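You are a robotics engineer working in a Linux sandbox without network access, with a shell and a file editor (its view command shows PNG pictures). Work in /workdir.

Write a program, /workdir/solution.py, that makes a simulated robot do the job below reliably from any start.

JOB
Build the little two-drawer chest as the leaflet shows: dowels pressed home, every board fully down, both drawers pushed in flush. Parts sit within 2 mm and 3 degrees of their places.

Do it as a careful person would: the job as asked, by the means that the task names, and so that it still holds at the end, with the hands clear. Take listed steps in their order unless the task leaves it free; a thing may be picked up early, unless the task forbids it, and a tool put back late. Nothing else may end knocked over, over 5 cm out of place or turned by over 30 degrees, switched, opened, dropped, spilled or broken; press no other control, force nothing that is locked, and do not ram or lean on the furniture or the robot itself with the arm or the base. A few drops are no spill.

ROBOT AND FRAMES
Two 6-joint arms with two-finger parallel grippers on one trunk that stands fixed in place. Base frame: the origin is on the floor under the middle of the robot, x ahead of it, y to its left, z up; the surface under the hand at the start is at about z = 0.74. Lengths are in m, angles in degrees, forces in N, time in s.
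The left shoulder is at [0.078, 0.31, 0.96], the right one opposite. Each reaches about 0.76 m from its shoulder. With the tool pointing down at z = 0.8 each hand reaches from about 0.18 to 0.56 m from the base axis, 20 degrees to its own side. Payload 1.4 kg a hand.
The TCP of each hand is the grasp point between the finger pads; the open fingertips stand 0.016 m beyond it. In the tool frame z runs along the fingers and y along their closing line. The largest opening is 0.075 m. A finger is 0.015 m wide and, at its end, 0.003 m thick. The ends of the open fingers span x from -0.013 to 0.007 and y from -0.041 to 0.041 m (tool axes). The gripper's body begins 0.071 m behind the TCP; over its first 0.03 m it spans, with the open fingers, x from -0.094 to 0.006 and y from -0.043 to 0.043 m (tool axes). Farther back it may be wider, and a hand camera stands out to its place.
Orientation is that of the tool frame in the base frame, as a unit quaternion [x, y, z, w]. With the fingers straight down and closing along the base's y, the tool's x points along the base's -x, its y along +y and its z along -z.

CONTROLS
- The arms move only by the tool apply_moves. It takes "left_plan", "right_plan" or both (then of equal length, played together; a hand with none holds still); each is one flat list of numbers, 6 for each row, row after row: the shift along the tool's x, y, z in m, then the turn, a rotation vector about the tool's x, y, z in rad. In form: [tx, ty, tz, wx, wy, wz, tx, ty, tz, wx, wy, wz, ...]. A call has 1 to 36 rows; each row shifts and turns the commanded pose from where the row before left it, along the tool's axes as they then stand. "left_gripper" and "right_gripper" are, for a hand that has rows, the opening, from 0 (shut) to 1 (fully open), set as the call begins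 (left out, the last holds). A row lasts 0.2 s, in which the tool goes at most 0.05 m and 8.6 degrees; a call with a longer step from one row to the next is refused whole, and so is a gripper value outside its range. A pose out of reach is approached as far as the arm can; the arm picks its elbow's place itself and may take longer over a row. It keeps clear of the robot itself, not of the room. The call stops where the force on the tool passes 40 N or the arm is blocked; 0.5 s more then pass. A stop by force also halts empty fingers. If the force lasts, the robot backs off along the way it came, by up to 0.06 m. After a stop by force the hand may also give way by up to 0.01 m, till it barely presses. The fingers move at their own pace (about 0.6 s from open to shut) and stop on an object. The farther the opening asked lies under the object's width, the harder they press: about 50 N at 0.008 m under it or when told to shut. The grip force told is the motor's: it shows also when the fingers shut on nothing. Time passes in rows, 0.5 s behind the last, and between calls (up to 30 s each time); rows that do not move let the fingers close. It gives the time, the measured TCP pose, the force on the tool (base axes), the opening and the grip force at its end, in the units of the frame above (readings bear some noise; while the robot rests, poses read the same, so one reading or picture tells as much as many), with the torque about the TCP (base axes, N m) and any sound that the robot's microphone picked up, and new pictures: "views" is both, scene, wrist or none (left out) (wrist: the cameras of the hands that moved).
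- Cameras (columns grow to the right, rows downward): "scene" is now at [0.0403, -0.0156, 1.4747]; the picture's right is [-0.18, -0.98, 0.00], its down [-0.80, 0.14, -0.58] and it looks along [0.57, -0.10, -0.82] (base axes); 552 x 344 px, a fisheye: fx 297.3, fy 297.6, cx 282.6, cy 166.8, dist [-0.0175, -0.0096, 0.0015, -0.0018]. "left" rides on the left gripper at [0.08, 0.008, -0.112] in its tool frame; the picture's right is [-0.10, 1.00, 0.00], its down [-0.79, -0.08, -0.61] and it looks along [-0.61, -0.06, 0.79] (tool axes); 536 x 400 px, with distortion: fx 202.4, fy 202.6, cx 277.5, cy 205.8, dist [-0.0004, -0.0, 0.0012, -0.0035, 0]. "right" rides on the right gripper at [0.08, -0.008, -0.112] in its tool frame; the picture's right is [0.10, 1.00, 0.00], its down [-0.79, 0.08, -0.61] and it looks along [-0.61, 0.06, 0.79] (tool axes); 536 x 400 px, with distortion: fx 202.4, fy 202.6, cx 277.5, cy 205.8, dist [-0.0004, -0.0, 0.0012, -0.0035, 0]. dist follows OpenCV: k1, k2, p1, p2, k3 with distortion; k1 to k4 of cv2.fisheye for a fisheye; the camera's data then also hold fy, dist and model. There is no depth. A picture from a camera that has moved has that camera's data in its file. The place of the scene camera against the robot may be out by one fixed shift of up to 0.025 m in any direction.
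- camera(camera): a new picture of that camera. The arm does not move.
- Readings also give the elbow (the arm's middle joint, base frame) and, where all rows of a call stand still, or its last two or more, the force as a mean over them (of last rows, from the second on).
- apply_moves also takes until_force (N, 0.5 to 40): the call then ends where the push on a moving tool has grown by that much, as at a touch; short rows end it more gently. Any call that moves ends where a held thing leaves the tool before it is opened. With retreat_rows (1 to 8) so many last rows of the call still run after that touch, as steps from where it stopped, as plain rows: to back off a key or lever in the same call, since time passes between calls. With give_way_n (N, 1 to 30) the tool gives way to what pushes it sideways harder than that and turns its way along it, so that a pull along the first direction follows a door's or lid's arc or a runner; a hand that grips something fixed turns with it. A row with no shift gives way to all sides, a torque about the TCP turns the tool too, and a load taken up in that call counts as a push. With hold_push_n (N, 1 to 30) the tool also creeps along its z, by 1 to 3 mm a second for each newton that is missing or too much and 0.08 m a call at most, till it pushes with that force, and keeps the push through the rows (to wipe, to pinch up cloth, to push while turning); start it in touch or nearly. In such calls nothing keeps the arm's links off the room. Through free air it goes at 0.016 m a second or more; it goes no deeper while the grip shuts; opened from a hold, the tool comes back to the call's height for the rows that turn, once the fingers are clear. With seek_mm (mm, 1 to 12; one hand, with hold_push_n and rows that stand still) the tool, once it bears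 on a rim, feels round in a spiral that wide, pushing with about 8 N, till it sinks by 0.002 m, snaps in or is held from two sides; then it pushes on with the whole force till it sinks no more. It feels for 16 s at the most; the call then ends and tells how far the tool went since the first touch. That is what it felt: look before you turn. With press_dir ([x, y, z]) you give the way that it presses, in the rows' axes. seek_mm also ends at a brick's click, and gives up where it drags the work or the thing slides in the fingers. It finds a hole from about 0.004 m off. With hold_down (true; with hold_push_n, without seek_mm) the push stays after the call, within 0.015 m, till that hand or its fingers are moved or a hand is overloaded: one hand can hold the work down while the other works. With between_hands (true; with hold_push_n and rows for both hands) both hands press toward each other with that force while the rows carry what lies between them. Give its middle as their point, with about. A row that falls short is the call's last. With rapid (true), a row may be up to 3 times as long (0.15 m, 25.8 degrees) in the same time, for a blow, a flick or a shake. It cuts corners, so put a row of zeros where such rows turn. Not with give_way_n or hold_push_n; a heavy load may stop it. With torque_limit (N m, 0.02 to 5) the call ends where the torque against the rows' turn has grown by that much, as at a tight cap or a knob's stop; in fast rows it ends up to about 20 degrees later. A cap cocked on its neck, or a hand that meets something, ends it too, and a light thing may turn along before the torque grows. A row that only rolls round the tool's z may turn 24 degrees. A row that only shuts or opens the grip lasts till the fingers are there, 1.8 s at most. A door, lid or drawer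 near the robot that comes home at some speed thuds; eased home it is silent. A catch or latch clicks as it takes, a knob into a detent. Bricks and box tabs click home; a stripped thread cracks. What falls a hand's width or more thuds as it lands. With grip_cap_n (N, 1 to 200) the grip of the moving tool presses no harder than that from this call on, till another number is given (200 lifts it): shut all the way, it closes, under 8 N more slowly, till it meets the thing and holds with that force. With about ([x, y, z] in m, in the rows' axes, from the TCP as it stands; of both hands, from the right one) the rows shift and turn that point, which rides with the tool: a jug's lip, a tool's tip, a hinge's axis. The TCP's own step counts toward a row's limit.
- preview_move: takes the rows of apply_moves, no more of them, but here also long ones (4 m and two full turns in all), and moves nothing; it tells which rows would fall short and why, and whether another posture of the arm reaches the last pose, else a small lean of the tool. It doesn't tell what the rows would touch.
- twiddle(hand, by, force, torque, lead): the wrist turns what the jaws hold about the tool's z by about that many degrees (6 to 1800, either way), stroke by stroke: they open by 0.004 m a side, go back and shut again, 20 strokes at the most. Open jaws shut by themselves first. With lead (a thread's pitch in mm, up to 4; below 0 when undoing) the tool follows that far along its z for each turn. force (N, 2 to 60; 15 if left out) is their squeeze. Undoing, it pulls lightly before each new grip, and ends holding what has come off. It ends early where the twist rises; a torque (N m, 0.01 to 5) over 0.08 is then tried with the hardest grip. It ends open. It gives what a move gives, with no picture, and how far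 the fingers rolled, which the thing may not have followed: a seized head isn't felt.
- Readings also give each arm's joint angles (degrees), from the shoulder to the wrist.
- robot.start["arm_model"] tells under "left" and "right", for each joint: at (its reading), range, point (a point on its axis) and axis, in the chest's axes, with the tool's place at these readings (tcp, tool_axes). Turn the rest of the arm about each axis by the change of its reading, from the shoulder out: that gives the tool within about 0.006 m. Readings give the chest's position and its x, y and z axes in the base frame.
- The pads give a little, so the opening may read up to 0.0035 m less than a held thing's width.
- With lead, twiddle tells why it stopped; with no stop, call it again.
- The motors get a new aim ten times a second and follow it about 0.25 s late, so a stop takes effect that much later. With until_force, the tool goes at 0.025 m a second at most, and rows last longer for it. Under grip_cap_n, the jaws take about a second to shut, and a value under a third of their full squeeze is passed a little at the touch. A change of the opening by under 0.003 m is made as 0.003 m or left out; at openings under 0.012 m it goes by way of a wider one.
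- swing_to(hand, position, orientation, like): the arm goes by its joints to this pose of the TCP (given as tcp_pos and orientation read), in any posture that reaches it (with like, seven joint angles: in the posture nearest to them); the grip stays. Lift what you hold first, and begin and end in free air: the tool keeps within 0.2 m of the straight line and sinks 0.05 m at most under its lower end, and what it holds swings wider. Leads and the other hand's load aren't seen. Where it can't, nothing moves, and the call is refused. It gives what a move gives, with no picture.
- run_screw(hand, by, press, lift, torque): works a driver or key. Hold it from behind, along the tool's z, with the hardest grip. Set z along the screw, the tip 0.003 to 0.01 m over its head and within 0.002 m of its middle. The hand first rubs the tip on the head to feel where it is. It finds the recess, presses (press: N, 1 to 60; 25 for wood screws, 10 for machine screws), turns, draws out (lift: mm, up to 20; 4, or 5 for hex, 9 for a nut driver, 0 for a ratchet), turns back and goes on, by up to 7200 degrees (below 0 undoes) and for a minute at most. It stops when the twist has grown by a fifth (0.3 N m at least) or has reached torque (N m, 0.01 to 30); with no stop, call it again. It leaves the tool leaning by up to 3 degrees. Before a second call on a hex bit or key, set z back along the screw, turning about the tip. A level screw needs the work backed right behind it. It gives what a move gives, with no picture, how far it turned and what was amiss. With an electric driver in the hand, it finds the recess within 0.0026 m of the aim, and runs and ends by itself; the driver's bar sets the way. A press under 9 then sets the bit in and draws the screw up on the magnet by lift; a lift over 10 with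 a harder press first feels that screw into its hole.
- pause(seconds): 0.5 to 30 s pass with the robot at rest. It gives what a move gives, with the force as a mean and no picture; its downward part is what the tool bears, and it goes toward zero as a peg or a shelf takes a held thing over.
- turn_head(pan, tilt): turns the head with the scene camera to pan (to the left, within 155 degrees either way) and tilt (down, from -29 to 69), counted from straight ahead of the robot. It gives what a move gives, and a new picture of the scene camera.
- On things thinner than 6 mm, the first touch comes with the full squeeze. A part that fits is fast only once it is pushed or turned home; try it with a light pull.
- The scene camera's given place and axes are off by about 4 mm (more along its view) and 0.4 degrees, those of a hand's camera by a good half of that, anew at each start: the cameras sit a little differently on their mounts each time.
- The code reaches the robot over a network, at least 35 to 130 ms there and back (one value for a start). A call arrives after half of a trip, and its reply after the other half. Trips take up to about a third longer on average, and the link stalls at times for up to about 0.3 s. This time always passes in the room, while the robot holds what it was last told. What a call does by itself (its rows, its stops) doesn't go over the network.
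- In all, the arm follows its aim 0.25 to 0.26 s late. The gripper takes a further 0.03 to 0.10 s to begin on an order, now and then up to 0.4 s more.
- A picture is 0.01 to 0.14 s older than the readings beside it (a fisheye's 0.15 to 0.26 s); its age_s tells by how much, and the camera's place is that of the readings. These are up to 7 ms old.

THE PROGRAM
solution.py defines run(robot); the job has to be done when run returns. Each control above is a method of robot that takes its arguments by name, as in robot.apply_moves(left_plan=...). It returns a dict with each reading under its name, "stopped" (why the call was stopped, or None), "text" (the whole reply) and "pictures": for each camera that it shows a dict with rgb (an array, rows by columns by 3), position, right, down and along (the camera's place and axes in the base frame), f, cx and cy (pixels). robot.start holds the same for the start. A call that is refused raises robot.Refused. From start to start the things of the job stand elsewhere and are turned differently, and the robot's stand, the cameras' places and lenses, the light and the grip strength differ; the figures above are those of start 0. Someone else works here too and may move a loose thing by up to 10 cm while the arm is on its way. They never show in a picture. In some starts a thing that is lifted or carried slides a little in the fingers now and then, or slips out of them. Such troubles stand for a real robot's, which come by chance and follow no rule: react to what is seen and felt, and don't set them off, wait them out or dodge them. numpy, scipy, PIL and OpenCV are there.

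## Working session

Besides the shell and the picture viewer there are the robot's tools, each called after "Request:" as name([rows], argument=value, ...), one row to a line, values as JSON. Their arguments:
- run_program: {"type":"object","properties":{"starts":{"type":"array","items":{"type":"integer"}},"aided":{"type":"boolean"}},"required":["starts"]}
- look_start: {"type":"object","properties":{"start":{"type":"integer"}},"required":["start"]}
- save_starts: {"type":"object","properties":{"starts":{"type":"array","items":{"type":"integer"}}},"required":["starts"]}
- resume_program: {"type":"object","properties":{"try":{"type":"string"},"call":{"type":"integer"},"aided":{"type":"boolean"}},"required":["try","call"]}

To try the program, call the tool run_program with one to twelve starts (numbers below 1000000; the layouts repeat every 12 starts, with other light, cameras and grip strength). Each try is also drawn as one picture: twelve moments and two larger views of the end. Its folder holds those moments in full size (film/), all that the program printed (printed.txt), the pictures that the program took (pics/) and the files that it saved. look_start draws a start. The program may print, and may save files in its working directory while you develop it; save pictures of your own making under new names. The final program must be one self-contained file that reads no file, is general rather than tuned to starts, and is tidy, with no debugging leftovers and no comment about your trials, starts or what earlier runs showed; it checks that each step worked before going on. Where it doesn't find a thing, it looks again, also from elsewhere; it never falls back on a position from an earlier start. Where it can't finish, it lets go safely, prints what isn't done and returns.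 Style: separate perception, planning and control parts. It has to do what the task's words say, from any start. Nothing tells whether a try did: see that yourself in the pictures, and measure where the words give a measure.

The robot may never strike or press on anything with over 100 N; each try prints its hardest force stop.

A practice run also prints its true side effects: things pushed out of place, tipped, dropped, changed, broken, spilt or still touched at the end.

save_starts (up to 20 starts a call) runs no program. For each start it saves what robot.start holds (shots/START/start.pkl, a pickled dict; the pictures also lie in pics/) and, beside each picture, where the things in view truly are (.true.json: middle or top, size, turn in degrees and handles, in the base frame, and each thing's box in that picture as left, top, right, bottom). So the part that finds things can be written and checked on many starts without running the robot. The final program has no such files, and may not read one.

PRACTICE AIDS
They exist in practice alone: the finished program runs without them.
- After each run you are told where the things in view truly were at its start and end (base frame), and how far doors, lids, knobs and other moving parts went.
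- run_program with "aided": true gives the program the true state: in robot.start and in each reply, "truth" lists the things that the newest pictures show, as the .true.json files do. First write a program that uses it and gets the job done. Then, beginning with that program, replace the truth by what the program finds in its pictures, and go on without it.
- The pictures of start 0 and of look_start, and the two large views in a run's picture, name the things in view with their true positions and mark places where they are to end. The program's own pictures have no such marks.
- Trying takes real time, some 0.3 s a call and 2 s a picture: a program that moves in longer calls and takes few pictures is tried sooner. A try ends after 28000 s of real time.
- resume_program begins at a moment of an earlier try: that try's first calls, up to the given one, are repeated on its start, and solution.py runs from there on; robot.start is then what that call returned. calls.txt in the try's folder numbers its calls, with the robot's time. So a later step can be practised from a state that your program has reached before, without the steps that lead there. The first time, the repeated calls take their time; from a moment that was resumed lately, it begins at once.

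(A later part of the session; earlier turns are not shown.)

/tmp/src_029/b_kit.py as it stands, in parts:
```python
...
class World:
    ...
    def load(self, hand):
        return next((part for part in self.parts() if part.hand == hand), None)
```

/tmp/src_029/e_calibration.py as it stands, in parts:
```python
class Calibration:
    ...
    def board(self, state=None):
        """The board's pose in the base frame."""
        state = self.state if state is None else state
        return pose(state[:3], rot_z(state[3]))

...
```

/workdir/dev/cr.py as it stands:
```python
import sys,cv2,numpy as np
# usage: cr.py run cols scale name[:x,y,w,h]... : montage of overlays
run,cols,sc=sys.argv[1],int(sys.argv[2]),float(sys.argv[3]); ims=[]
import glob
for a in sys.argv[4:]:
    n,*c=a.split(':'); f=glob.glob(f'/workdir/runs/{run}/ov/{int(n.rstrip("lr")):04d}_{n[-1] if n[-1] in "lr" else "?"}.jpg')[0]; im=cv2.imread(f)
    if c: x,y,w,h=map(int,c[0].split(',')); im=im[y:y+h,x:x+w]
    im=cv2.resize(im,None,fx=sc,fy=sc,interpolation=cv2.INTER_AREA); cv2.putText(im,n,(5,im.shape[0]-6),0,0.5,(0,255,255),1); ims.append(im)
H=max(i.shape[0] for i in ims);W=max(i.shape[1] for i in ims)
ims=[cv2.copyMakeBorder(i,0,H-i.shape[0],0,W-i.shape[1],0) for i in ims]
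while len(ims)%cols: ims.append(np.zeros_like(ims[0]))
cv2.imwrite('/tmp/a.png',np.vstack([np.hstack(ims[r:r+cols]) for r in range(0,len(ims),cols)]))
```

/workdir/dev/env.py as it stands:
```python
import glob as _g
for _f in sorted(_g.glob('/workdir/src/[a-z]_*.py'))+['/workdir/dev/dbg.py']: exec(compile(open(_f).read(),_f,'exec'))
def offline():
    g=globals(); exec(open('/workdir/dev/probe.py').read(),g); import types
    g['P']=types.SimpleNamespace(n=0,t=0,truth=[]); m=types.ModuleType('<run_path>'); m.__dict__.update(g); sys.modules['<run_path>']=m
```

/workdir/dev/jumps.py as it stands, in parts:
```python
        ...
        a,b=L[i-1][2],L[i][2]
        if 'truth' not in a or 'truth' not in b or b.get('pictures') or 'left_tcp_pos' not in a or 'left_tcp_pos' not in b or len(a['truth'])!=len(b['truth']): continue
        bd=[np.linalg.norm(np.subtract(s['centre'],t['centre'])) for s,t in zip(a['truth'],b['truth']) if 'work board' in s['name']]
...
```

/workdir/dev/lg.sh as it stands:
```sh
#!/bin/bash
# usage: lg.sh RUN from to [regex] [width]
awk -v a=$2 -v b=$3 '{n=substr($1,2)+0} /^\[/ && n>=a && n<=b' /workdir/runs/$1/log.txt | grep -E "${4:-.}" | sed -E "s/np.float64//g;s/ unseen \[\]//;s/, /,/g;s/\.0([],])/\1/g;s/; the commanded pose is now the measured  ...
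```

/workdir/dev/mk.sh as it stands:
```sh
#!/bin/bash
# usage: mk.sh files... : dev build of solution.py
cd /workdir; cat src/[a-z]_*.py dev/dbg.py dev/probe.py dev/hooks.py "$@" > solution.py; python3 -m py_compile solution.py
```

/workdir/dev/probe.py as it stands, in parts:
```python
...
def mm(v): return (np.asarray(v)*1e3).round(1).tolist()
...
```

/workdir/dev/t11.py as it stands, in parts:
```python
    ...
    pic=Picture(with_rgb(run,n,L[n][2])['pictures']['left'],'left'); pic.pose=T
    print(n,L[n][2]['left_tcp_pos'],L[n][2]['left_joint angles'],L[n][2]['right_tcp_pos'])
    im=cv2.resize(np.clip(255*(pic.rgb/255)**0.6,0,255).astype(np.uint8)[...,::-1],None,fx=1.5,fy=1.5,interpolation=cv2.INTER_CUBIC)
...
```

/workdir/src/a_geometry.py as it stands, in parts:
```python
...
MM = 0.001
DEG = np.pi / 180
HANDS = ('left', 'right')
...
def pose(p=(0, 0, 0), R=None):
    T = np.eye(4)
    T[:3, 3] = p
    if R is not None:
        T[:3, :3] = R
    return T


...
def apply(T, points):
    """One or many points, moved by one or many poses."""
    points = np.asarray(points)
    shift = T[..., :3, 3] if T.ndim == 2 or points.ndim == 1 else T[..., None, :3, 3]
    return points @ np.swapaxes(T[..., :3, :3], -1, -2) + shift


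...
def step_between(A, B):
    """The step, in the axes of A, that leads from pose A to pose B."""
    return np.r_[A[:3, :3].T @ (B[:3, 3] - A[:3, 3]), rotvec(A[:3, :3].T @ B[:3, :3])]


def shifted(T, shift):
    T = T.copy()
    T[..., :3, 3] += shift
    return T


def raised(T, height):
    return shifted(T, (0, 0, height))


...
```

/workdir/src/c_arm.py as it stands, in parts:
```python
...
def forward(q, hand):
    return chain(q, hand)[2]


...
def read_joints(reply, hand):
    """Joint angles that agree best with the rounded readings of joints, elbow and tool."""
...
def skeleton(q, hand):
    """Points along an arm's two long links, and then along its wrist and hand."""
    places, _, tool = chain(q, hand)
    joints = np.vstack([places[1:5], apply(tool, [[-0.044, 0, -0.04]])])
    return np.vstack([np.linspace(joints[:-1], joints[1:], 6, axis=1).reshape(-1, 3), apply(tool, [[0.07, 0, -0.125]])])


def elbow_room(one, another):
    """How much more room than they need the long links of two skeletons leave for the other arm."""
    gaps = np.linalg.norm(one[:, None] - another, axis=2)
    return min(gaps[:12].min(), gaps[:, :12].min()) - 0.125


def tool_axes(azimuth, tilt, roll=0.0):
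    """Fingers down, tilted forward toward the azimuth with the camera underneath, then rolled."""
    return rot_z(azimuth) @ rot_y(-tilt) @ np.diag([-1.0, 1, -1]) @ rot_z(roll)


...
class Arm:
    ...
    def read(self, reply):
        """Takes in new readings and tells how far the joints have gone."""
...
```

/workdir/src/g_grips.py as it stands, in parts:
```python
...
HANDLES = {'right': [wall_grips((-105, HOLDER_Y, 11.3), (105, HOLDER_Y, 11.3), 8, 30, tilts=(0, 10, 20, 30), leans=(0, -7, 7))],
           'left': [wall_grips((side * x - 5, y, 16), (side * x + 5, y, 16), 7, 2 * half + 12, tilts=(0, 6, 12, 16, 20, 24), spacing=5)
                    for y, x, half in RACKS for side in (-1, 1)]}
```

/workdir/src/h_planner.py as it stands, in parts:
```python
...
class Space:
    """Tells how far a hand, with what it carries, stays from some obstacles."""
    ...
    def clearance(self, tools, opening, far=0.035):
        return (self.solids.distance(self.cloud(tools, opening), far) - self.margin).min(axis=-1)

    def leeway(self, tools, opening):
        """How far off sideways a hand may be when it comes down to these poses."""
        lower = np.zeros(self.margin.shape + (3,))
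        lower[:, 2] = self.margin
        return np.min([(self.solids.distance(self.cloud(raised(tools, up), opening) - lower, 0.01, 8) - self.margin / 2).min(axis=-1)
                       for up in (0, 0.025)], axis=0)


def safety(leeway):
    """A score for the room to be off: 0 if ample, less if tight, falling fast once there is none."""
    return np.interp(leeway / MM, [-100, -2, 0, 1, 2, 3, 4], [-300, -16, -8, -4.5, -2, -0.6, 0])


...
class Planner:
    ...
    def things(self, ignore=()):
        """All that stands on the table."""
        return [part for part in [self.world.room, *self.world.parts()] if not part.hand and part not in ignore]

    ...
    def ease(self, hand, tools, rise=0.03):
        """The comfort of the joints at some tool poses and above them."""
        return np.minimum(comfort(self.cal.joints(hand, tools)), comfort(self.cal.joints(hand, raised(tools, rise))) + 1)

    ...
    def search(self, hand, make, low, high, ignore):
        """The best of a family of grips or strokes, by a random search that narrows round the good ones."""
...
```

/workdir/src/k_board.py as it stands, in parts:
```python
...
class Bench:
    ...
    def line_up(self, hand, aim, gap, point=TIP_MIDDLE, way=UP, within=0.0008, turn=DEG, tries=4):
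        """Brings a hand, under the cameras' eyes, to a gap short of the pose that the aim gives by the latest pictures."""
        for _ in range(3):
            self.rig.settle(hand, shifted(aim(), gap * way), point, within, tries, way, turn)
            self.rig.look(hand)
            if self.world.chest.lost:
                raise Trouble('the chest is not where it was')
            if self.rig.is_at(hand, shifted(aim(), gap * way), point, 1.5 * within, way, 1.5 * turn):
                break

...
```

```bash
cd /workdir; grep -n -A14 "def make_room" src/b_kit.py; grep -n -A22 "^HOLDER_Y\|^RACKS" src/b_kit.py | head -60; cat > /tmp/t.py <<'EOF'
exec(open('/workdir/dev/env.py').read()); offline()
job=load('030_start100/stand_uprights'); pl=job.rig.plan; here=job.rig.cal.board()
g=HANDLES['right'][0]; room=Space([job.world.room]); sp=Space(pl.things())
lee=sp.leeway(g.tools,g.opening); e=pl.ease('right',g.tools)
for i in np.argsort(-(safety(lee)+e+g.merits/3))[:14]:
    print(mm(g.tools[i,:2,3]),g.tools[i,:3,2].round(2),g.tools[i,:3,0].round(1),'lee',mm(lee[i]),'ease',e[i].round(1),[(mm(room.clearance(raised(shifted(g.tools[i],[dx*MM,0,0]),0.03),g.opening,0.06)),pl.ease('right',shifted(g.tools[i],[dx*MM,0,0])).round(1).item()) for dx in (-30,-50,-70,-80)])
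EOF
python3 /tmp/t.py; grep -h "out of reach" runs/0*/log.txt | grep '!' | sed -E 's/.*\(row [0-9]+: //; s/; short.*//' | sort | uniq -c
```

```text
139:def make_room(distance):
140-    """The table, and the space taken by the leaflets, by things beside the board and by the robot."""
141-    trunk = 160 - distance / MM
142-    return Part('room', [(-215, 600, -900, 900, -60, TABLE, GREY)], edges=False, bulk=[
143-        (265, 600, -900, 900, TABLE, 260, OTHER), (-215, 270, 395, 900, TABLE, 70, OTHER),
144-        (-215, 270, -900, -395, TABLE, 70, OTHER), (trunk - 200, trunk, -900, 900, -300, 700, OTHER)])
145-
146-
147-class World:
148-    """What is known of the things on the table."""
149-
150-    def __init__(self):
151-        self.room, self.board, self.chest = None, make_board(), Chest()
152-        self.uprights = [make_upright(name) for name in UPRIGHTS]
153-        self.back, self.top = make_back(), make_top()
68:HOLDER_Y = -178
69-HOLDER_HOLES = [(x, HOLDER_Y) for x in (-100, -60, -20, 20, 60, 100)]
70-UPRIGHTS = {'partition': (54.2, 185, 0), 'right side': (67.5, 232, -127.5), 'left side': (67.5, 279, 127.5)}
71-BACK_Y = 322
72:RACKS = [(y, 40, 8) for _, y, _ in UPRIGHTS.values()] + [(BACK_Y, 75, 2)]
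73-TABLE = -9
74-RAILS = (-150, -50)
75-
76-
77-def make_board():
78-    """The work board with all that is fixed to it: a dowel holder, rails and clips."""
79-    rails = [(*RAILS, y - 6, y + 6, 0, 25, BLACK) for y in (-70, 70)]
80-    clips = [(a * x - 8, a * x + 8, y + b * (half + 3) - 3, y + b * (half + 3) + 3, 0, 16, BLACK)
81-             for y, x, half in RACKS for a in (-1, 1) for b in (-1, 1)]
82-    boxes = [(-180, 180, -350.3, 350.3, -8, -0.7, BLUE), (-120, 120, -193.3, -163, 0.5, 11.3, BLACK)]
83-    return Part('work board', boxes, bulk=rails + clips)
84-
85-
86-class Chest(Part):
87-    """The plinth with all that has come home on it; its frame is under the plinth's middle."""
88-
89-    def __init__(self):
90-        holes = [(turned([(PLINTH_TOP, 4.2)], x, y), BLACK) for x, y in HOLES]
91-        super().__init__('chest', [(-67.4, 67.4, -134.8, 134.8, 2.5, 16.8, WHITE)], holes, at=pose((0.085, 0, 0)))
92-
93-    def join(self, part, place):
94-        """Makes a part a piece of the chest, at a place in its frame."""
[-58.0, -178.0] [ 0.34  0.   -0.94] [-0.9  0.  -0.3] lee 5.1 ease 0.0 [(21.9, 0.0), (1.9, 0.0), (-18.1, 0.0), (-28.1, 0.0)]
[-81.5, -178.0] [ 0.17  0.   -0.98] [-1.   0.  -0.2] lee 5.1 ease 0.0 [(17.0, 0.0), (-3.0, 0.0), (-23.0, 0.0), (-33.0, 0.0)]
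[-71.1, -178.0] [ 0.34  0.   -0.94] [-0.9  0.  -0.3] lee 5.1 ease 0.0 [(8.8, 0.0), (-11.2, 0.0), (-31.2, 0.0), (-41.2, 0.0)]
[-94.7, -178.0] [ 0.17  0.   -0.98] [-1.   0.  -0.2] lee 5.1 ease 0.0 [(3.9, 0.0), (-16.1, 0.0), (-36.1, 0.0), (-46.1, 0.0)]
[-60.5, -178.0] [ 0.5   0.   -0.87] [-0.9  0.  -0.5] lee 5.0 ease 0.0 [(4.9, 0.0), (-15.1, 0.0), (-35.1, 0.0), (-45.1, 0.0)]
[-84.2, -178.0] [ 0.34  0.   -0.94] [-0.9  0.  -0.3] lee 5.1 ease 0.0 [(-4.4, 0.0), (-24.4, 0.0), (-44.4, 0.0), (-54.4, 0.0)]
[-107.8, -178.0] [ 0.17  0.   -0.98] [-1.   0.  -0.2] lee 5.1 ease 0.0 [(-9.2, 0.0), (-29.2, 0.0), (-49.2, 0.0), (-59.2, 0.0)]
[-73.6, -178.0] [ 0.5   0.   -0.87] [-0.9  0.  -0.5] lee 5.0 ease 0.0 [(-8.2, 0.0), (-28.2, 0.0), (-48.2, 0.0), (-58.2, 0.0)]
[-97.3, -178.0] [ 0.34  0.   -0.94] [-0.9  0.  -0.3] lee 5.1 ease 0.0 [(-17.5, 0.0), (-37.5, 0.0), (-57.5, 0.0), (-67.5, 0.0)]
[-47.4, -178.0] [ 0.5   0.   -0.87] [-0.9  0.  -0.5] lee 3.5 ease 0.0 [(18.0, 0.0), (-2.0, 0.0), (-22.0, 0.0), (-32.0, 0.0)]
[-86.8, -178.0] [ 0.5   0.   -0.87] [-0.9  0.  -0.5] lee 5.0 ease 0.0 [(-21.3, 0.0), (-41.3, 0.0), (-61.3, 0.0), (-71.3, 0.0)]
[-68.4, -178.0] [ 0.17  0.   -0.98] [-1.   0.  -0.2] lee 1.8 ease 0.0 [(30.2, 0.0), (10.2, 0.0), (-9.8, 0.0), (-19.8, 0.0)]
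[-34.2, -178.0] [ 0.5   0.   -0.87] [-0.9  0.  -0.5] lee 1.7 ease 0.0 [(31.2, 0.0), (11.2, 0.0), (-8.8, 0.0), (-18.8, 0.0)]
[-91.9, -178.0] [ 0.  0. -1.] [-1.  0.  0.] lee 1.7 ease 0.0 [(29.1, 0.0), (9.1, 0.0), (-10.9, 0.0), (-20.9, 0.0)]
      2 joint 4 at its end (1 is at the shoulder)
      3 the arm can't take that pose from this posture
      2 the arm is stretched
     20 the arm would meet the other arm
      5 the arm would meet the robot's body
```

```bash
cd /workdir; cat > /tmp/t.py <<'EOF'
exec(open('/workdir/dev/env.py').read()); offline()
import glob
lo=[]
for d in sorted(glob.glob('/workdir/runs/0[23]*_start*')):
    try: L=pickle.load(open(d+'/log.pkl','rb'))
    except Exception: continue
    for i,(n,k,r) in enumerate(L):
        for h in HANDS:
            if h+'_tcp_pos' not in r: continue
            msg=[v for a,v in r.items() if a.startswith(h) and 'out of reach' in a]
            if not msg and (r[h+'_tcp_pos'][0]>0.33 or abs(r[h+'_tcp_pos'][1])>0.22): continue
            T=pose(np.array(r[h+'_tcp_pos']),Rotation.from_quat(r[h+'_orientation']).as_matrix()); c=apply(T,Space.HAND); j=c[:,0].argmin()
            if msg and 'body' in msg[0]: print(d[-11:],i,h,c[j].round(3),r[h+'_tcp_pos'],r[h+'_joint angles'],msg[0][-70:])
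            elif msg and 'other arm' in msg[0] and '030' in d:
                sk=[skeleton(read_joints(r,a),a) for a in HANDS]; g=np.linalg.norm(sk[0][:,None]-sk[1],axis=2); print(d[-11:],i,h,'room',round(elbow_room(*sk),3),'min',g.min().round(3),np.unravel_index(g.argmin(),g.shape))
            elif not msg: lo.append((c[j].round(3).tolist(),d[-11:],i))
for x in sorted(lo)[:8]: print(x)
EOF
python3 /tmp/t.py | sed 's/np.int64//g'
```

```text
024_start49 41 left [0.162 0.441 0.87 ] [0.2997, 0.4143, 0.7702] [-28.8, 16.1, 0.0, 140.2, 10.0, 78.3, -25.6] the arm would meet the robot's body; short by 0.004 m and 0.0 degrees)
024_start51 47 left [0.173 0.349 0.865] [0.3191, 0.3666, 0.776] [-15.5, 10.9, 0.0, 146.9, 0.6, 83.9, -16.7] the arm would meet the robot's body; short by 0.006 m and 0.0 degrees)
024_start54 43 left [0.173 0.26  0.863] [0.3191, 0.2775, 0.7738] [6.3, 10.1, 0.0, 148.8, -1.0, 92.8, 2.7] the arm would meet the robot's body; short by 0.005 m and 0.0 degrees)
024_start58 41 left [0.175 0.287 0.861] [0.3272, 0.2683, 0.7836] [6.4, 7.0, 0.0, 150.8, -4.4, 91.9, 9.3] the arm would meet the robot's body; short by 0.006 m and 0.0 degrees)
024_start59 45 left [0.172 0.25  0.862] [0.3202, 0.2699, 0.7782] [6.4, 8.0, 0.0, 150.9, -3.6, 91.5, 6.4] the arm would meet the robot's body; short by 0.005 m and 0.0 degrees)
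30_start107 721 right room 0.043 min 0.112 ((20), (23))
030_start97 524 left room 0.047 min 0.113 ((20), (24))
030_start97 595 left room 0.047 min 0.105 ((20), (24))
030_start97 618 left room 0.044 min 0.106 ((20), (24))
030_start97 641 left room 0.039 min 0.097 ((20), (24))
([0.148, -0.15, 0.952], '027_start82', 196)
([0.149, -0.148, 0.94], '027_start82', 198)
([0.15, -0.15, 0.969], '027_start82', 194)
([0.15, -0.15, 0.969], '027_start82', 195)
([0.15, -0.149, 0.947], '027_start82', 197)
([0.15, -0.147, 0.94], '027_start82', 199)
([0.15, 0.049, 0.917], '029_start91', 417)
([0.15, 0.049, 0.917], '029_start91', 418)
```

```bash
cd /workdir; cat > /tmp/t.py <<'EOF'
exec(open('/workdir/dev/env.py').read()); offline()
import glob
ok=[];bad=[]
for d in sorted(glob.glob('/workdir/runs/0[23]*_start*')):
    if int(d.split('/')[-1][:3])<25: continue
    try: L=pickle.load(open(d+'/log.pkl','rb'))
    except Exception: continue
    for i,(n,k,r) in enumerate(L):
        if 'left_tcp_pos' not in r: continue
        msg=[v for a,v in r.items() if 'out of reach' in a and 'other arm' in v]
        if not msg and (np.linalg.norm(np.subtract(r['left_tcp_pos'],r['right_tcp_pos']))>0.25 or 'pictures' not in r or not r['pictures']): continue
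        sk=[skeleton(read_joints(r,a),a) for a in HANDS]; g=np.linalg.norm(sk[0][:,None]-sk[1],axis=2); g=np.minimum(g,g.T)
        f=[g[:12].min(),g[12:18].min(),g[18:21,12:24].min(),g[18:21,24].min(),g[21:24,21:24].min(),g[21:24,24].min(),g[24,24]]
        (bad if msg else ok).append((f,d[-11:],i))
print('long, wrist, body-hand, body-cam, front-front, front-cam, cam-cam')
for f,d,i in bad: print(np.round(f,3),d,i)
F=np.array([f for f,_,_ in ok]); print(len(F))
for p in (0,0.3,1,3,10,30): print(p,np.percentile(F,p,axis=0).round(3))
EOF
python3 /tmp/t.py
```

```text
long, wrist, body-hand, body-cam, front-front, front-cam, cam-cam
[0.171 0.122 0.158 0.107 0.116 0.108 0.143] 025_start61 274
[0.1   0.1   0.13  0.244 0.196 0.171 0.29 ] 025_start65 403
[0.086 0.147 0.209 0.241 0.274 0.201 0.181] 025_start71 319
[0.171 0.123 0.162 0.109 0.12  0.11  0.138] 027_start73 369
[0.146 0.127 0.127 0.208 0.145 0.219 0.323] 027_start82 772
[0.147 0.128 0.128 0.208 0.145 0.218 0.323] 027_start82 776
[0.146 0.128 0.128 0.208 0.145 0.218 0.323] 027_start82 778
[0.146 0.127 0.127 0.207 0.144 0.217 0.322] 027_start82 782
[0.146 0.126 0.126 0.207 0.143 0.216 0.322] 027_start82 784
[0.145 0.126 0.126 0.206 0.143 0.216 0.321] 027_start82 787
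[0.145 0.126 0.126 0.206 0.142 0.216 0.321] 027_start82 788
[0.145 0.126 0.126 0.206 0.142 0.216 0.321] 027_start82 791
[0.145 0.126 0.126 0.206 0.142 0.216 0.321] 027_start82 792
[0.146 0.126 0.126 0.207 0.143 0.216 0.322] 027_start82 795
[0.175 0.149 0.136 0.233 0.137 0.237 0.345] 029_start91 854
[0.168 0.125 0.112 0.25  0.114 0.225 0.364] 30_start107 721
[0.172 0.126 0.166 0.113 0.122 0.115 0.135] 030_start97 524
[0.172 0.122 0.156 0.105 0.117 0.105 0.149] 030_start97 595
[0.169 0.12  0.157 0.106 0.116 0.107 0.152] 030_start97 618
[0.164 0.113 0.151 0.097 0.112 0.098 0.145] 030_start97 641
1667
0 [0.156 0.121 0.111 0.099 0.075 0.059 0.086]
0.3 [0.158 0.126 0.113 0.106 0.089 0.079 0.094]
1 [0.167 0.134 0.12  0.11  0.098 0.09  0.105]
3 [0.176 0.141 0.128 0.121 0.112 0.099 0.116]
10 [0.19  0.154 0.148 0.133 0.126 0.112 0.131]
30 [0.216 0.172 0.171 0.151 0.142 0.128 0.155]
```

```bash
cd /workdir; cat > dev/y9.py <<'EOF'
def run(robot):
    for h,ys in (('right',(0.12,0.06,0.0,-0.06,-0.12,-0.16,-0.2,-0.25,-0.3,-0.4)),):
        q0=read_joints(robot.start,h)
        for y in ys:
            out=[]
            for tilt,z in ((20,0.775),(30,0.80),(10,0.86),(20,0.95)):
                Ts=[forward(q0,h)]+[pose([x,y,z],tool_axes(0,tilt*DEG)) for x in np.arange(0.40,0.15,-0.01)]
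                rows=np.array([step_between(a,b) for a,b in zip(Ts,Ts[1:])])
                r=robot.preview_move(**{h+'_plan':rows.ravel().tolist()})
                import re
                m=re.search(r'row[s]? (\d+)[^:]*: ([^;]*)',r['text'])
                if m: k=min(int(m.group(1)),len(Ts)-1); out.append((k,round(apply(Ts[k],Space.HAND)[:,0].min(),3),m.group(2)[-22:]))
                else: out.append(r['text'][:60])
            print(y,out)
    print(r['text'][:600])
EOF
dev/mk.sh dev/y9.py
```

```text
(no output)
```

Request:
run_program(starts=[4], aided=true)

```text
start 4: the program ran to its end; ended at 4 s after 40 calls; force stops 0; side effects: none; picture: runs/031_start4/film.png
truly, at the start (base frame, m): chest plinth middle [0.584, 0.198, 0.757], turned -89.0 degrees; chest side middle [0.493, 0.475, 0.791], turned -89.0 degrees; chest partition middle [0.488, 0.381, 0.791], turned -89.0 degrees; chest side middle [0.494, 0.428, 0.791], turned -89.0 degrees; hardboard back middle [0.492, 0.518, 0.786], turned 1.0 degrees; chest top middle [0.399, 0.193, 0.794], turned -89.0 degrees; trinket drawer middle [0.377, -0.116, 0.785], turned -76.0 degrees; trinket drawer middle [0.542, -0.086, 0.785], turned 17.0 degrees; fluted dowel middle [0.437, -0.013, 0.753], turned 87.0 degrees; fluted dowel middle [0.398, -0.015, 0.753], turned -171.0 degrees; fluted dowel middle [0.474, 0.041, 0.753], turned 84.0 degrees; fluted dowel middle [0.702, 0.056, 0.744], turned -166.0 degrees; fluted dowel middle [0.682, -0.052, 0.753], turned -100.0 degrees; folded teal t-shirt middle [0.51, -0.333, 0.771], turned -89.0 degrees; folded teal t-shirt middle [0.518, -0.328, 0.75], turned -91.0 degrees; purple t-shirt middle [0.529, 0.707, 0.773], its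 own corners (two of the hem, then the upper outer ends) [[0.551, 0.651, 0.741], [0.504, 0.701, 0.741], [0.54, 0.813, 0.744], [0.565, 0.735, 0.741]], the middle of its top edge [0.559, 0.72, 0.802], 18% lying open
truly, at the end (base frame, m): chest plinth middle [0.584, 0.198, 0.757], turned -89.0 degrees; chest side middle [0.493, 0.475, 0.791], turned -89.0 degrees; chest partition middle [0.488, 0.381, 0.791], turned -89.0 degrees; chest side middle [0.494, 0.428, 0.791], turned -89.0 degrees; hardboard back middle [0.492, 0.518, 0.786], turned 1.0 degrees; chest top middle [0.399, 0.193, 0.794], turned -89.0 degrees; trinket drawer middle [0.377, -0.116, 0.785], turned -76.0 degrees; trinket drawer middle [0.542, -0.086, 0.785], turned 17.0 degrees; fluted dowel middle [0.437, -0.013, 0.753], turned 87.0 degrees; fluted dowel middle [0.398, -0.015, 0.753], turned -171.0 degrees; fluted dowel middle [0.474, 0.041, 0.753], turned 84.0 degrees; fluted dowel middle [0.702, 0.056, 0.744], turned -166.0 degrees; fluted dowel middle [0.682, -0.052, 0.753], turned -100.0 degrees; folded teal t-shirt middle [0.51, -0.333, 0.771], turned -89.0 degrees; folded teal t-shirt middle [0.518, -0.328, 0.75], turned -91.0 degrees; purple t-shirt middle [0.529, 0.707, 0.773], its own corners (two of the hem, then the upper outer ends) [[0.551, 0.651, 0.741], [0.504, 0.701, 0.741], [0.54, 0.813, 0.744], [0.565, 0.735, 0.741]], the middle of its top edge [0.559, 0.72, 0.802], 18% lying open
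0.12 [(12, np.float64(0.149), " meet the robot's body"), (10, np.float64(0.154), " meet the robot's body"), (1, np.float64(0.278), '(1 is at the shoulder)'), (1, np.float64(0.259), '(1 is at the shoulder)')]
0.06 [(12, np.float64(0.149), " meet the robot's body"), (10, np.float64(0.154), " meet the robot's body"), (25, np.float64(0.038), " meet the robot's body"), 'every row is in reach']
0.0 [(12, np.float64(0.149), " meet the robot's body"), (10, np.float64(0.154), " meet the robot's body"), (25, np.float64(0.038), " meet the robot's body"), 'every row is in reach']
-0.06 [(12, np.float64(0.149), " meet the robot's body"), (10, np.float64(0.154), " meet the robot's body"), (25, np.float64(0.038), " meet the robot's body"), 'every row is in reach']
-0.12 [(12, np.float64(0.149), " meet the robot's body"), (10, np.float64(0.154), " meet the robot's body"), (25, np.float64(0.038), " meet the robot's body"), 'every row is in reach']
-0.16 [(12, np.float64(0.149), " meet the robot's body"), (10, np.float64(0.154), " meet the robot's body"), (25, np.float64(0.038), " meet the robot's body"), 'every row is in reach']
-0.2 [(12, np.float64(0.149), " meet the robot's body"), (10, np.float64(0.154), " meet the robot's body"), (25, np.float64(0.038), " meet the robot's body"), 'every row is in reach']
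-0.25 [(12, np.float64(0.149), " meet the robot's body"), (10, np.float64(0.154), " meet the robot's body"), (18, np.float64(0.108), " meet the robot's body"), 'every row is in reach']
-0.3 [(12, np.float64(0.149), " meet the robot's body"), (10, np.float64(0.154), " meet the robot's body"), (17, np.float64(0.118), " meet the robot's body"), (19, np.float64(0.079), " meet the robot's body")]
-0.4 [(12, np.float64(0.149), " meet the robot's body"), (10, np.float64(0.154), " meet the robot's body"), (25, np.float64(0.038), " meet the robot's body"), 'every row is in reach']
every row is in reach
```

```bash
cd /workdir; for s in 98 99 100 101 102 103 104 105 106 107; do echo -n "$s: "; grep "== slid" runs/030_start$s/log.txt | sed -E 's/.*slid \[([0-9]+)[^]]*\] \[([0-9]+)[^]]*\].*/\1>\2/' | tr '\n' ' '; grep "== take \(back\|top\)\|pass_on" runs/030_start$s/log.txt | sed -E 's/.*== ([a-z_]+ [a-z]+).* (left|right) (-?[0-9.]+) .*/\1 \2 \3;/' | tr '\n' ' '; echo; done; for s in 98 99 101 102 103 104 105 106; do echo "--- $s"; grep "TROUBLE\|DESYNC\|  !.*\(thud\|left the\)" runs/030_start$s/log.txt | cut -c1-110; done
```

```text
98: 417>420 350>357 499>497 take back left -1.6; take top left -0.2; 
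99: 405>405 350>353 515>512 take back left -1.6; take top left -1.0; 
100: 423>428 398>401 
101: 423>430 350>352 504>501 take back left -1.9; take top left -0.5; 
102: 423>430 405>410 350>353 497>488 take top left -0.2; take back left -1.1; pass_on back right -3.8; take top right -1.0; 
103: 411>412 350>356 481>477 take top left -0.2; take back left -1.4; take top left -0.2; 
104: 423>430 405>410 350>355 518>515 take back left -1.1; pass_on back right -3.8; take top right -1.4; 
105: 405>407 350>357 498>491 take top left -0.2; take back left -2.0; take top left -0.7; 
106: 411>418 350>355 491>482 take top left -0.2; take back left -2.6; pass_on back right -3.2; take top right -1.1; 
107: 417>418 362>369 take top left -0.2; take back left -1.8; pass_on back right -3.2; 
--- 98
[237 473s] TROUBLE the right fingers have missed their hold
[366 746s] TROUBLE the dowel has not found its hole
[700 1375s] TROUBLE the left side has not found its pegs
[967 1905s] TROUBLE the drawer has caught on its way in
[991 1959s] TROUBLE the drawer has caught on its way in
--- 99
--- 101
[458 902s] TROUBLE the right fingers have missed their hold
[819 1683s] TROUBLE the drawer has caught on its way in
--- 102
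[466 912s] TROUBLE the right fingers have missed their hold
[621 1188s] TROUBLE the left hand finds no free way
[900 1788s] TROUBLE the drawer has caught on its way in
--- 103
[273 513s] TROUBLE the left fingers have missed their hold
[511 982s] TROUBLE the right fingers have missed their hold
--- 104
[266 524s] TROUBLE the right fingers have missed their hold
[431 834s] TROUBLE the right fingers have missed their hold
--- 105
[661 1297s] TROUBLE the back has not found its grooves
[822 1648s] TROUBLE the drawer is not where it was
--- 106
[267 503s] TROUBLE the chest is not where it was
[295 563s] TROUBLE stopped in row 1 (right hand): the force on the tool passed its limit at 40 N (the readings
[321 619s] TROUBLE the right fingers have missed their hold
[541 1041s] TROUBLE the dowel has not found its hole
```

```bash
cd /workdir; cat src/n_drawers.py
```

```text
# ======================================================================================
# The job: the drawers
# ======================================================================================

CHEST_FRONT, BAY_Y, BAY_HALF = -0.0675, 0.06375, 0.0557
DRAWER_REAR = (0.1165, 0, 0.03)
DRAWER_EDGES = np.array([[0, side * BAY_HALF, 0.045] for side in (-1, 1)])
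IN_BAY = spread(3, 0.8, 0.2, 0.1, 0.1, 0.7)


def flush(bay):
    return pose((CHEST_FRONT, bay, PLINTH_TOP * MM))


class Drawers:
    """Slides the drawers into the chest and pushes them flush."""

    def __init__(self, bench):
        self.bench, self.survey, self.rig, self.world, self.plan = bench, bench.survey, bench.rig, bench.world, bench.plan
        self.chest, self.empty, self.bay, self.pushes = self.world.chest, [-BAY_Y, BAY_Y], None, 0

    def way_in(self, bay):
        """A drawer's places, in the chest's frame, on its way over the rail in front and into a bay.

        It goes in askew, with one corner first, and steps aside until that meets the wall; then the other corner is clear.
        Each row has, in millimetres and degrees: the rear's depth and sidestep, the skew, the front's height and the dip.
        """
        rail, side = (RAILS[1] * MM - self.chest.pose[0, 3] - CHEST_FRONT + DRAWER_REAR[0]) / MM, np.sign(bay)
        way = [(-11, -3, 5, 29, 2.5), (-0.5, -3, 5, 29, 2.5), (-0.5, 4.5, 5, 29, 2.5), (12, 2, 4.5, 29, 2.5), (30, 0, 0.5, 29, 2.5),
               (rail + 11, 0, 0, 28, 2.5), (rail + 19, 0, 0, 18.5, 0.5), (85, 0, 0, 17.5, 0)]
        return np.array([pose((CHEST_FRONT + depth * MM, bay + side * aside * MM, z * MM), rot_z(-side * skew * DEG))
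                         @ pose((-DRAWER_REAR[0], 0, 0), rot_y(dip * DEG)) for depth, aside, skew, z, dip in way])

    def advance(self):
        """Does the next thing toward one more drawer in its bay."""
        drawers = [drawer for drawer in self.world.drawers if not drawer.home]
        drawer = next((drawer for drawer in drawers if drawer.hand or drawer.base), None)
        if drawer is None:
            self.take_next(drawers)
        elif drawer.hand:
            self.slide_in(drawer)
        else:
            self.close(drawer)

    def take_next(self, drawers):
        if not drawers:
            self.survey.relocate()
            raise Trouble('a drawer is missing')
        goals = {bay: self.chest.pose @ self.way_in(bay)[[0, -1]] for bay in self.empty}

        def worth(pair):
            drawer, bay = pair
            direct = self.plan.either(FRONT_GRIPS, [drawer.pose, *goals[bay]], [drawer]).score
            return max(direct, self.plan.either(DRAWER_GRIPS, [drawer.pose], [drawer]).score / 3 - 5)

        drawer, self.bay = max(itertools.product(drawers, self.empty), key=worth)
        self.bench.fetch(drawer, FRONT_GRIPS, goals[self.bay], DRAWER_GRIPS, drawer_places(0.03, np.arange(-90, 91, 30) * DEG))

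    def depth(self, drawer):
        return (inverse(self.chest.pose) @ drawer.pose)[0, 3]

    def lead(self, drawer, place):
        """Moves a held drawer toward a place, and tells how far it stays behind."""
        self.rig.glide(drawer.hand, self.chest.pose @ place @ inverse(drawer.grip), 0.004, point=apply(drawer.grip, DRAWER_REAR))
        return place[0, 3] - self.depth(drawer)

    def back_out(self, drawer, way):
        """Takes a held drawer back along its way in, if it is on that way."""
        if np.linalg.norm((inverse(self.chest.pose) @ drawer.pose - flush(self.bay))[1:3, 3]) < 0.025:
            for place in [*way[::-1], shifted(way[0], (-0.015, 0, 0))]:
                if place[0, 3] < self.depth(drawer) - 0.002:
                    self.lead(drawer, place)
            self.chest.stir(1.5)

    def slide_in(self, drawer):
        hand, chest, way = drawer.hand, self.chest, self.way_in(self.bay)
        self.back_out(drawer, way)
        self.bench.bring(drawer, chest.pose @ shifted(way[0], (-0.008, 0, 0.02)))
        self.survey.watch(drawer, chest.pose @ way[[0, -1]])
        self.bench.hover(drawer, chest, way[0], DRAWER_REAR, chest.pose[:3, 0], 0.001, 0.6 * DEG)
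        self.rig.park(other(hand))
        for place in way[1:]:
            if not any(self.lead(drawer, place) < lag for lag in (0.003, 0.005)):
                raise Trouble('the drawer has caught on its way in')
        self.rig.relax(hand)
        self.rig.release(hand, self.rig.arms[hand].width + 0.008)
        drawer.base, drawer.pose = chest, chest.pose @ pose((self.depth(drawer), self.bay, PLINTH_TOP * MM))
        drawer.doubt(IN_BAY)
        self.rig.rise(hand, 0.045)
        self.rig.look(hand)

    def close(self, drawer):
        """Measures how far a drawer stands out of its bay, and pushes it unless it is flush."""
        if not any(self.survey.inspect(drawer) for _ in range(3)):
            drawer.base, drawer.lost = None, True
            raise Trouble('the drawer does not show in its bay')
        proud = CHEST_FRONT - apply(inverse(self.chest.pose) @ drawer.pose, DRAWER_EDGES)[:, 0]
        if proud.mean() > (0.0009 if self.pushes < 2 else 0.0014):
            self.pushes += 1
            self.push(drawer, proud)
        elif proud.mean() < -0.0012:
            self.pull(drawer)
        else:
            self.pushes = 0
            self.empty.remove(self.bay)
            self.chest.join(drawer, flush(self.bay))

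    def push(self, drawer, proud):
        """Pushes on the drawer's edge that stands out most, until the fingers meet the board beside it."""
        chest, out = self.chest, proud.max()
        places = [chest.pose @ pose((-gap, 0, 0)) for gap in (0.008, out + 0.01)]
        choices = [self.plan.either(front_touches(point), places, [drawer]) for point in apply(flush(self.bay), DRAWER_EDGES)]
        choice = choices[np.argmax([choice.score for choice in choices] + 2000 * proud)]
        if not choice:
            raise Trouble('no hand can push the drawer')
        hand, ahead = choice.hand, chest.pose[:3, 0]
        self.rig.go(hand, chest.pose @ shifted(choice.tool, (-out - 0.015, 0, 0.01)), 0.0)
        self.bench.line_up(hand, lambda: chest.pose @ choice.tool, out + 0.008, way=-ahead, within=0.0012)
        tool = chest.pose @ choice.tool
        if out > 0.008:
            self.rig.glide(hand, shifted(tool, -0.005 * ahead), 0.004)
            self.rig.settle(hand, shifted(tool, -0.004 * ahead), within=0.0012, tries=2, way=ahead)
        self.rig.glide(hand, tool, 0.002, force=3 * ahead)
        self.rig.relax(hand)
        self.rig.glide(hand, shifted(tool, (-0.025, 0, 0.02)))
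        drawer.pose = chest.pose @ flush(self.bay)
        drawer.doubt(IN_BAY)
        chest.stir(1)

    def pull(self, drawer):
        """Draws a drawer that has gone in too far out again by its knob."""
        choice = self.plan.either(KNOB_GRIPS, [drawer.pose, shifted(drawer.pose, (-0.012, 0, 0))], [drawer])
        if not choice:
            raise Trouble('no hand can pull the drawer')
        hand, back = choice.hand, -0.012 * self.chest.pose[:3, 0]
        self.rig.go(hand, raised(drawer.pose @ choice.tool, 0.035), choice.opening)
        self.bench.line_up(hand, lambda: drawer.pose @ choice.tool, 0.02, within=0.0012)
        self.rig.glide(hand, drawer.pose @ choice.tool)
        self.bench.grip(hand, choice.width)
        self.rig.glide(hand, shifted(drawer.pose @ choice.tool, back), 0.003)
        self.rig.relax(hand)
        self.rig.release(hand, choice.opening)
        drawer.pose = shifted(drawer.pose, back)
        drawer.doubt(IN_BAY)
        self.rig.rise(hand, 0.035)
```

```bash
cd /workdir; for p in 98:237 101:458 102:466 103:273 103:511 104:266 104:431 106:321; do s=${p%:*}; n=${p#*:}; echo "--- $s"; dev/lg.sh 030_start$s $((n-30)) $((n)) '==|fingers [lr]' 150 | tail -3 | grep -v recover;  dev/lg.sh 030_start$s $((n-4)) $((n-1)) 'settle|look' 150 | tail -2; dev/lg.sh 030_start$s $((n+1)) $((n+30)) '== pick|== nudge|== hand|dowels' 220 | head -2; done; echo; dev/lg.sh 030_start106 240 322 '==|TROUBLE|fingers|unseen' 170
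```

```text
--- 98
230 == pick [-62.4,-202.8,3.9] [46,3,21] right -2.7 True known 3 empty 3
237 fingers r 0.0 0.0 tip [-59.1,-208.2,1.3]
234 settle r [-0.1,-0.1,0.3]
235 look r [(148,236)] unseen [('drawer',(99,49))]
243 dowels [([270.5,-173.2,-5.1],[271,-174,-5]),([268,-239.4,-5.2],[269,-241,-5]),([-66.3,-197,3.7],[-66,-197,4])]
264 == nudge [271,-173.5,-5.1] [271,-174,-5] left -0.6 known 3 empty 3
--- 101
443 == pick [77.2,-200,4.1] [78.5,-199.7,4] right -4.8 True known 1 empty 1
458 fingers r 0.0 0.0 tip [79.3,-211.5,-0.9]
455 settle r [-0.3,0.2,-0.7]
456 look r [(189,218)]
464 dowels [([68.8,-208.6,3.8],[69.6,-207.8,4])]
464 == pick [68.8,-208.6,3.8] [69.6,-207.8,4] right -1.1 True known 1 empty 1
--- 102
457 == pick [41.4,-148.1,4.3] [40.6,-148.3,4] right -3.4 True known 1 empty 1
466 fingers r 0.0 0.0 tip [50.6,-144.7,4.5]
463 settle r [-0.5,0.2,-0.3]
464 look r [(177,206)]
475 dowels [([43.6,-147.7,3.8],[42.6,-148.3,4])]
475 == pick [43.6,-147.7,3.8] [42.6,-148.3,4] right -1.4 True known 1 empty 1
--- 103
260 == pick [254.9,-55.9,-3.5] [259.1,-54.5,-5] left -2.5 True known 4 empty 4
273 fingers l 0.0 0.0 tip [258.3,-55.8,-5.7]
270 settle l [0.7,0,0.4]
271 look l [(84,86)]
283 dowels [([-52.3,-158.1,3.8],[-51.8,-158.1,4]),([-93.2,-210.2,4.2],[-92.7,-210.4,4]),([-73.4,-200.9,4.4],[-72.5,-200.8,4]),([286.6,-49.5,-2.6],[291.2,-46.1,-5])]
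283 == pick [286.6,-49.5,-2.6] [291.2,-46.1,-5] left -2.9 True known 4 empty 4
--- 103
502 == pick [-47.7,-263.7,3.7] [43,0.2,21] right -2.5 True known 3 empty 2
511 fingers r 0.0 0.0 tip [-51.8,-259.7,0.2]
508 settle r [0.2,-0.3,-0.3]
509 look r [(213,239)]
537 == nudge [-52.3,-158.4,4.5] [-51.8,-158.1,4] left -6.8 known 2 empty 2
--- 104
256 == pick [84.7,-149.5,4.4] [84.6,-149.5,4] right -3.2 True known 3 empty 3
266 fingers r 0.0 0.0 tip [78.2,-150.9,7.3]
263 settle r [0.6,-0.3,0.3]
264 look r [(103,150)]
270 == pick [119.6,-148.6,4.5] [119.6,-148.9,4] right -3.1 True known 2 empty 3
288 == pick [-128.6,-1.9,43.7] [-129,-1.3,44] left -0.2 False known 3 empty 3
--- 104
423 == pick [90.4,-146.1,3.8] [89.6,-146.5,4] right -3.3 True known 1 empty 1
431 fingers r 0.0 0.0 tip [88.6,-140.1,6.2]
428 settle r [-0.2,-0.3,-0.8]
429 look r [(52,75)]
438 dowels [([96.4,-147.4,3.9],[94.6,-149.4,4])]
438 == pick [96.4,-147.4,3.9] [94.6,-149.4,4] right -2.8 True known 1 empty 1
--- 106
313 == pick [-42.3,-293,3.7] [44,-127,21] right -2.2 True known 2 empty 2
321 fingers r 0.0 0.0 tip [-39.7,-288.7,0.1]
318 settle r [0.1,-0.2,0.4]
319 look r [(204,228)]
326 dowels [([-83.3,-152.6,4],[-82,-152,4]),([272,-150,-4.2],[274,-148,-5])]
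326 == pick [272,-150,-4.2] [274,-148,-5] right -1.1 True known 2 empty 2

244 look lr [(273,288),(153,165)] ('held',(15,9),[10,0.2,10.8],[0.99,-0,-0.13])
245 fingers r 0.0 6.7 tip [5.9,140.5,133.9]
246 fingers l 20.0 20.4 tip [15.5,144.9,127.1]
248 look lr [(260,300),(121,130)] ('held',(19,11),[1.2,-0.2,17.9],[0.23,-0.01,0.97])
250 look r [(124,130)] ('held',(9,7),[1.2,-0.2,17.1],[0.26,-0.01,0.97])
250 == insert ('right',[1.2,-0.2,17.1],[0.26,-0.01,0.97],14.0) (30,-127.5)
252 look r [(182,212)] ('held',(9,7),[1,-0.3,18.1],[0.23,-0.01,0.97])
257 look r [(176,211)] ('held',(8,6),[1,-0.3,18.4],[0.22,-0.01,0.98])
258 == drive ('right',[1,-0.3,18.4],[0.22,-0.01,0.98],12.5) (30,-127.5)
261 fingers r 20.0 20.4 tip [115.1,-128.7,23.7]
263 look r [(182,213)]
263 == join dowel ([29.7,-128,21.2],[0,0.1,-0.1]) ([116,-127,21],95,1) ([84.6,-0.4,0.4],[-0,-0.1,-0]) ([85,0,8],0,0)
263 == pick [-83.5,-152.2,3.9] [44,-127,21] right -3.4 True known 2 empty 2
265 look r [(189,210)]
267 look r [(38,80)] unseen [('work board',(11,0)),('chest',(26,0))]
267 TROUBLE the chest is not where it was
267 == recover 
272 == relocate ['chest']
277 look l [(157,158)]
279 == relocated [('drawer',([-122,-258.4,-0.2],[-0,-0.2,-67.1])),('drawer',([145.3,-280.8,3.3],[-0.6,5.8,-16.8])),('top',([-100.3,0.5,24.9],[-0.1,-0.1,-0]))]
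279 == pick [280.3,-83.2,-4.7] [116,-127,21] right -2.4 True known 2 empty 2
281 look r [(38,38)]
283 look r [(39,41)]
288 look r [(36,38)]
291 look r [(30,34)]
293 look r [(30,34)]
295 TROUBLE row 1 (right hand): the force on the tool passed its limit at 40 N (the readings are from after the stop)
295 == recover 
303 look r [(199,233)]
305 look r [(200,238)]
307 look r [(111,139)]
309 look r [(89,122)] unseen [('dowel',(15,6))]
309 == still_there [189.2,-233.2,-4.1] False
311 look r [(150,167)]
311 == pick [257.2,-52.5,-4] [260,-49,-5] right -1.9 True known 3 empty 2
313 look r [(66,85)] unseen [('dowel',(18,6))]
313 == pick [-42.3,-293,3.7] [44,-127,21] right -2.2 True known 2 empty 2
315 look r [(236,257)]
317 look r [(216,245)]
319 look r [(204,228)]
321 fingers r 0.0 0.0 tip [-39.7,-288.7,0.1]
321 TROUBLE the right fingers have missed their hold
321 == recover 
```

```bash
cd /workdir; python3 dev/cr.py 030_start106 3 0.45 265r 267r 281r 293r 315r 319r; dev/lg.sh 030_start106 279 296 . 200;  python3 - <<'EOF'
import pickle,numpy as np
L=pickle.load(open('/workdir/runs/030_start106/log.pkl','rb'))
for i in range(291,297):
    n,k,r=L[i]
    print(i,n,r.get('right_tcp_pos'),r.get('right_wrist_force'),r.get('right_width'),r.get('right_joint angles'),[(np.round(t['centre'],3).tolist(),t['yaw'],t['tilt']) for t in r.get('truth',[]) if 'dowel' in t['name'] and t['centre'][0]>0.65])
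EOF
```

```text
279 == relocated [('drawer',([-122,-258.4,-0.2],[-0,-0.2,-67.1])),('drawer',([145.3,-280.8,3.3],[-0.6,5.8,-16.8])),('top',([-100.3,0.5,24.9],[-0.1,-0.1,-0]))]
279 == pick [280.3,-83.2,-4.7] [116,-127,21] right -2.4 True known 2 empty 2
280 wary r [272.8,-94.2,87.6]
281 look r [(38,38)]
283 look r [(39,41)]
287 settle r [-3.4,-0.8,-3]
288 look r [(36,38)]
290 settle r [0.1,-0.2,-0.3]
291 look r [(30,34)]
292 settle r [-0.1,-0.6,0.2]
293 look r [(30,34)]
295   ! {'stopped': 'row 1 (right hand): the force on the tool passed its limit at 40 N (the readings are from after the stop)'}
295 TROUBLE row 1 (right hand): the force on the tool passed its limit at 40 N (the readings are from after the stop)
295 == recover 
291 apply_moves [0.6947, -0.139, 0.7715] [-7.3, -1.1, 0.9] 0.0296 [9.8, 73.0, 0.0, 47.8, 13.0, 67.2, -19.6] [([0.707, -0.133, 0.744], -21.0, 90)]
292 apply_moves [0.6935, -0.1379, 0.7709] [3.1, 1.1, 0.3] 0.0296 [9.9, 73.1, 0.0, 47.6, 13.4, 67.1, -19.6] [([0.707, -0.133, 0.744], -21.0, 90)]
293 apply_moves [0.6934, -0.1379, 0.7708] [1.3, 0.9, 0.4] 0.0296 [9.9, 73.1, 0.0, 47.6, 13.4, 67.1, -19.6] [([0.707, -0.133, 0.744], -21.0, 90)]
294 apply_moves [0.6936, -0.1371, 0.7617] [-2.0, -0.1, 1.7] 0.0296 [9.9, 74.6, 0.0, 46.8, 13.1, 67.0, -19.6] [([0.707, -0.133, 0.744], -21.0, 90)]
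295 apply_moves [0.6993, -0.1348, 0.7667] [2.1, 0.6, 0.7] 0.0 [9.9, 74.5, 0.0, 46.9, 11.0, 66.4, -19.5] [([0.707, -0.131, 0.744], 124.0, 90)]
296 swing_to [0.6995, -0.1348, 0.767] [-0.3, -0.1, 0.4] 0.0 [9.9, 74.5, 0.0, 46.9, 11.0, 66.4, -19.5] [([0.707, -0.131, 0.744], 124.0, 90)]
```

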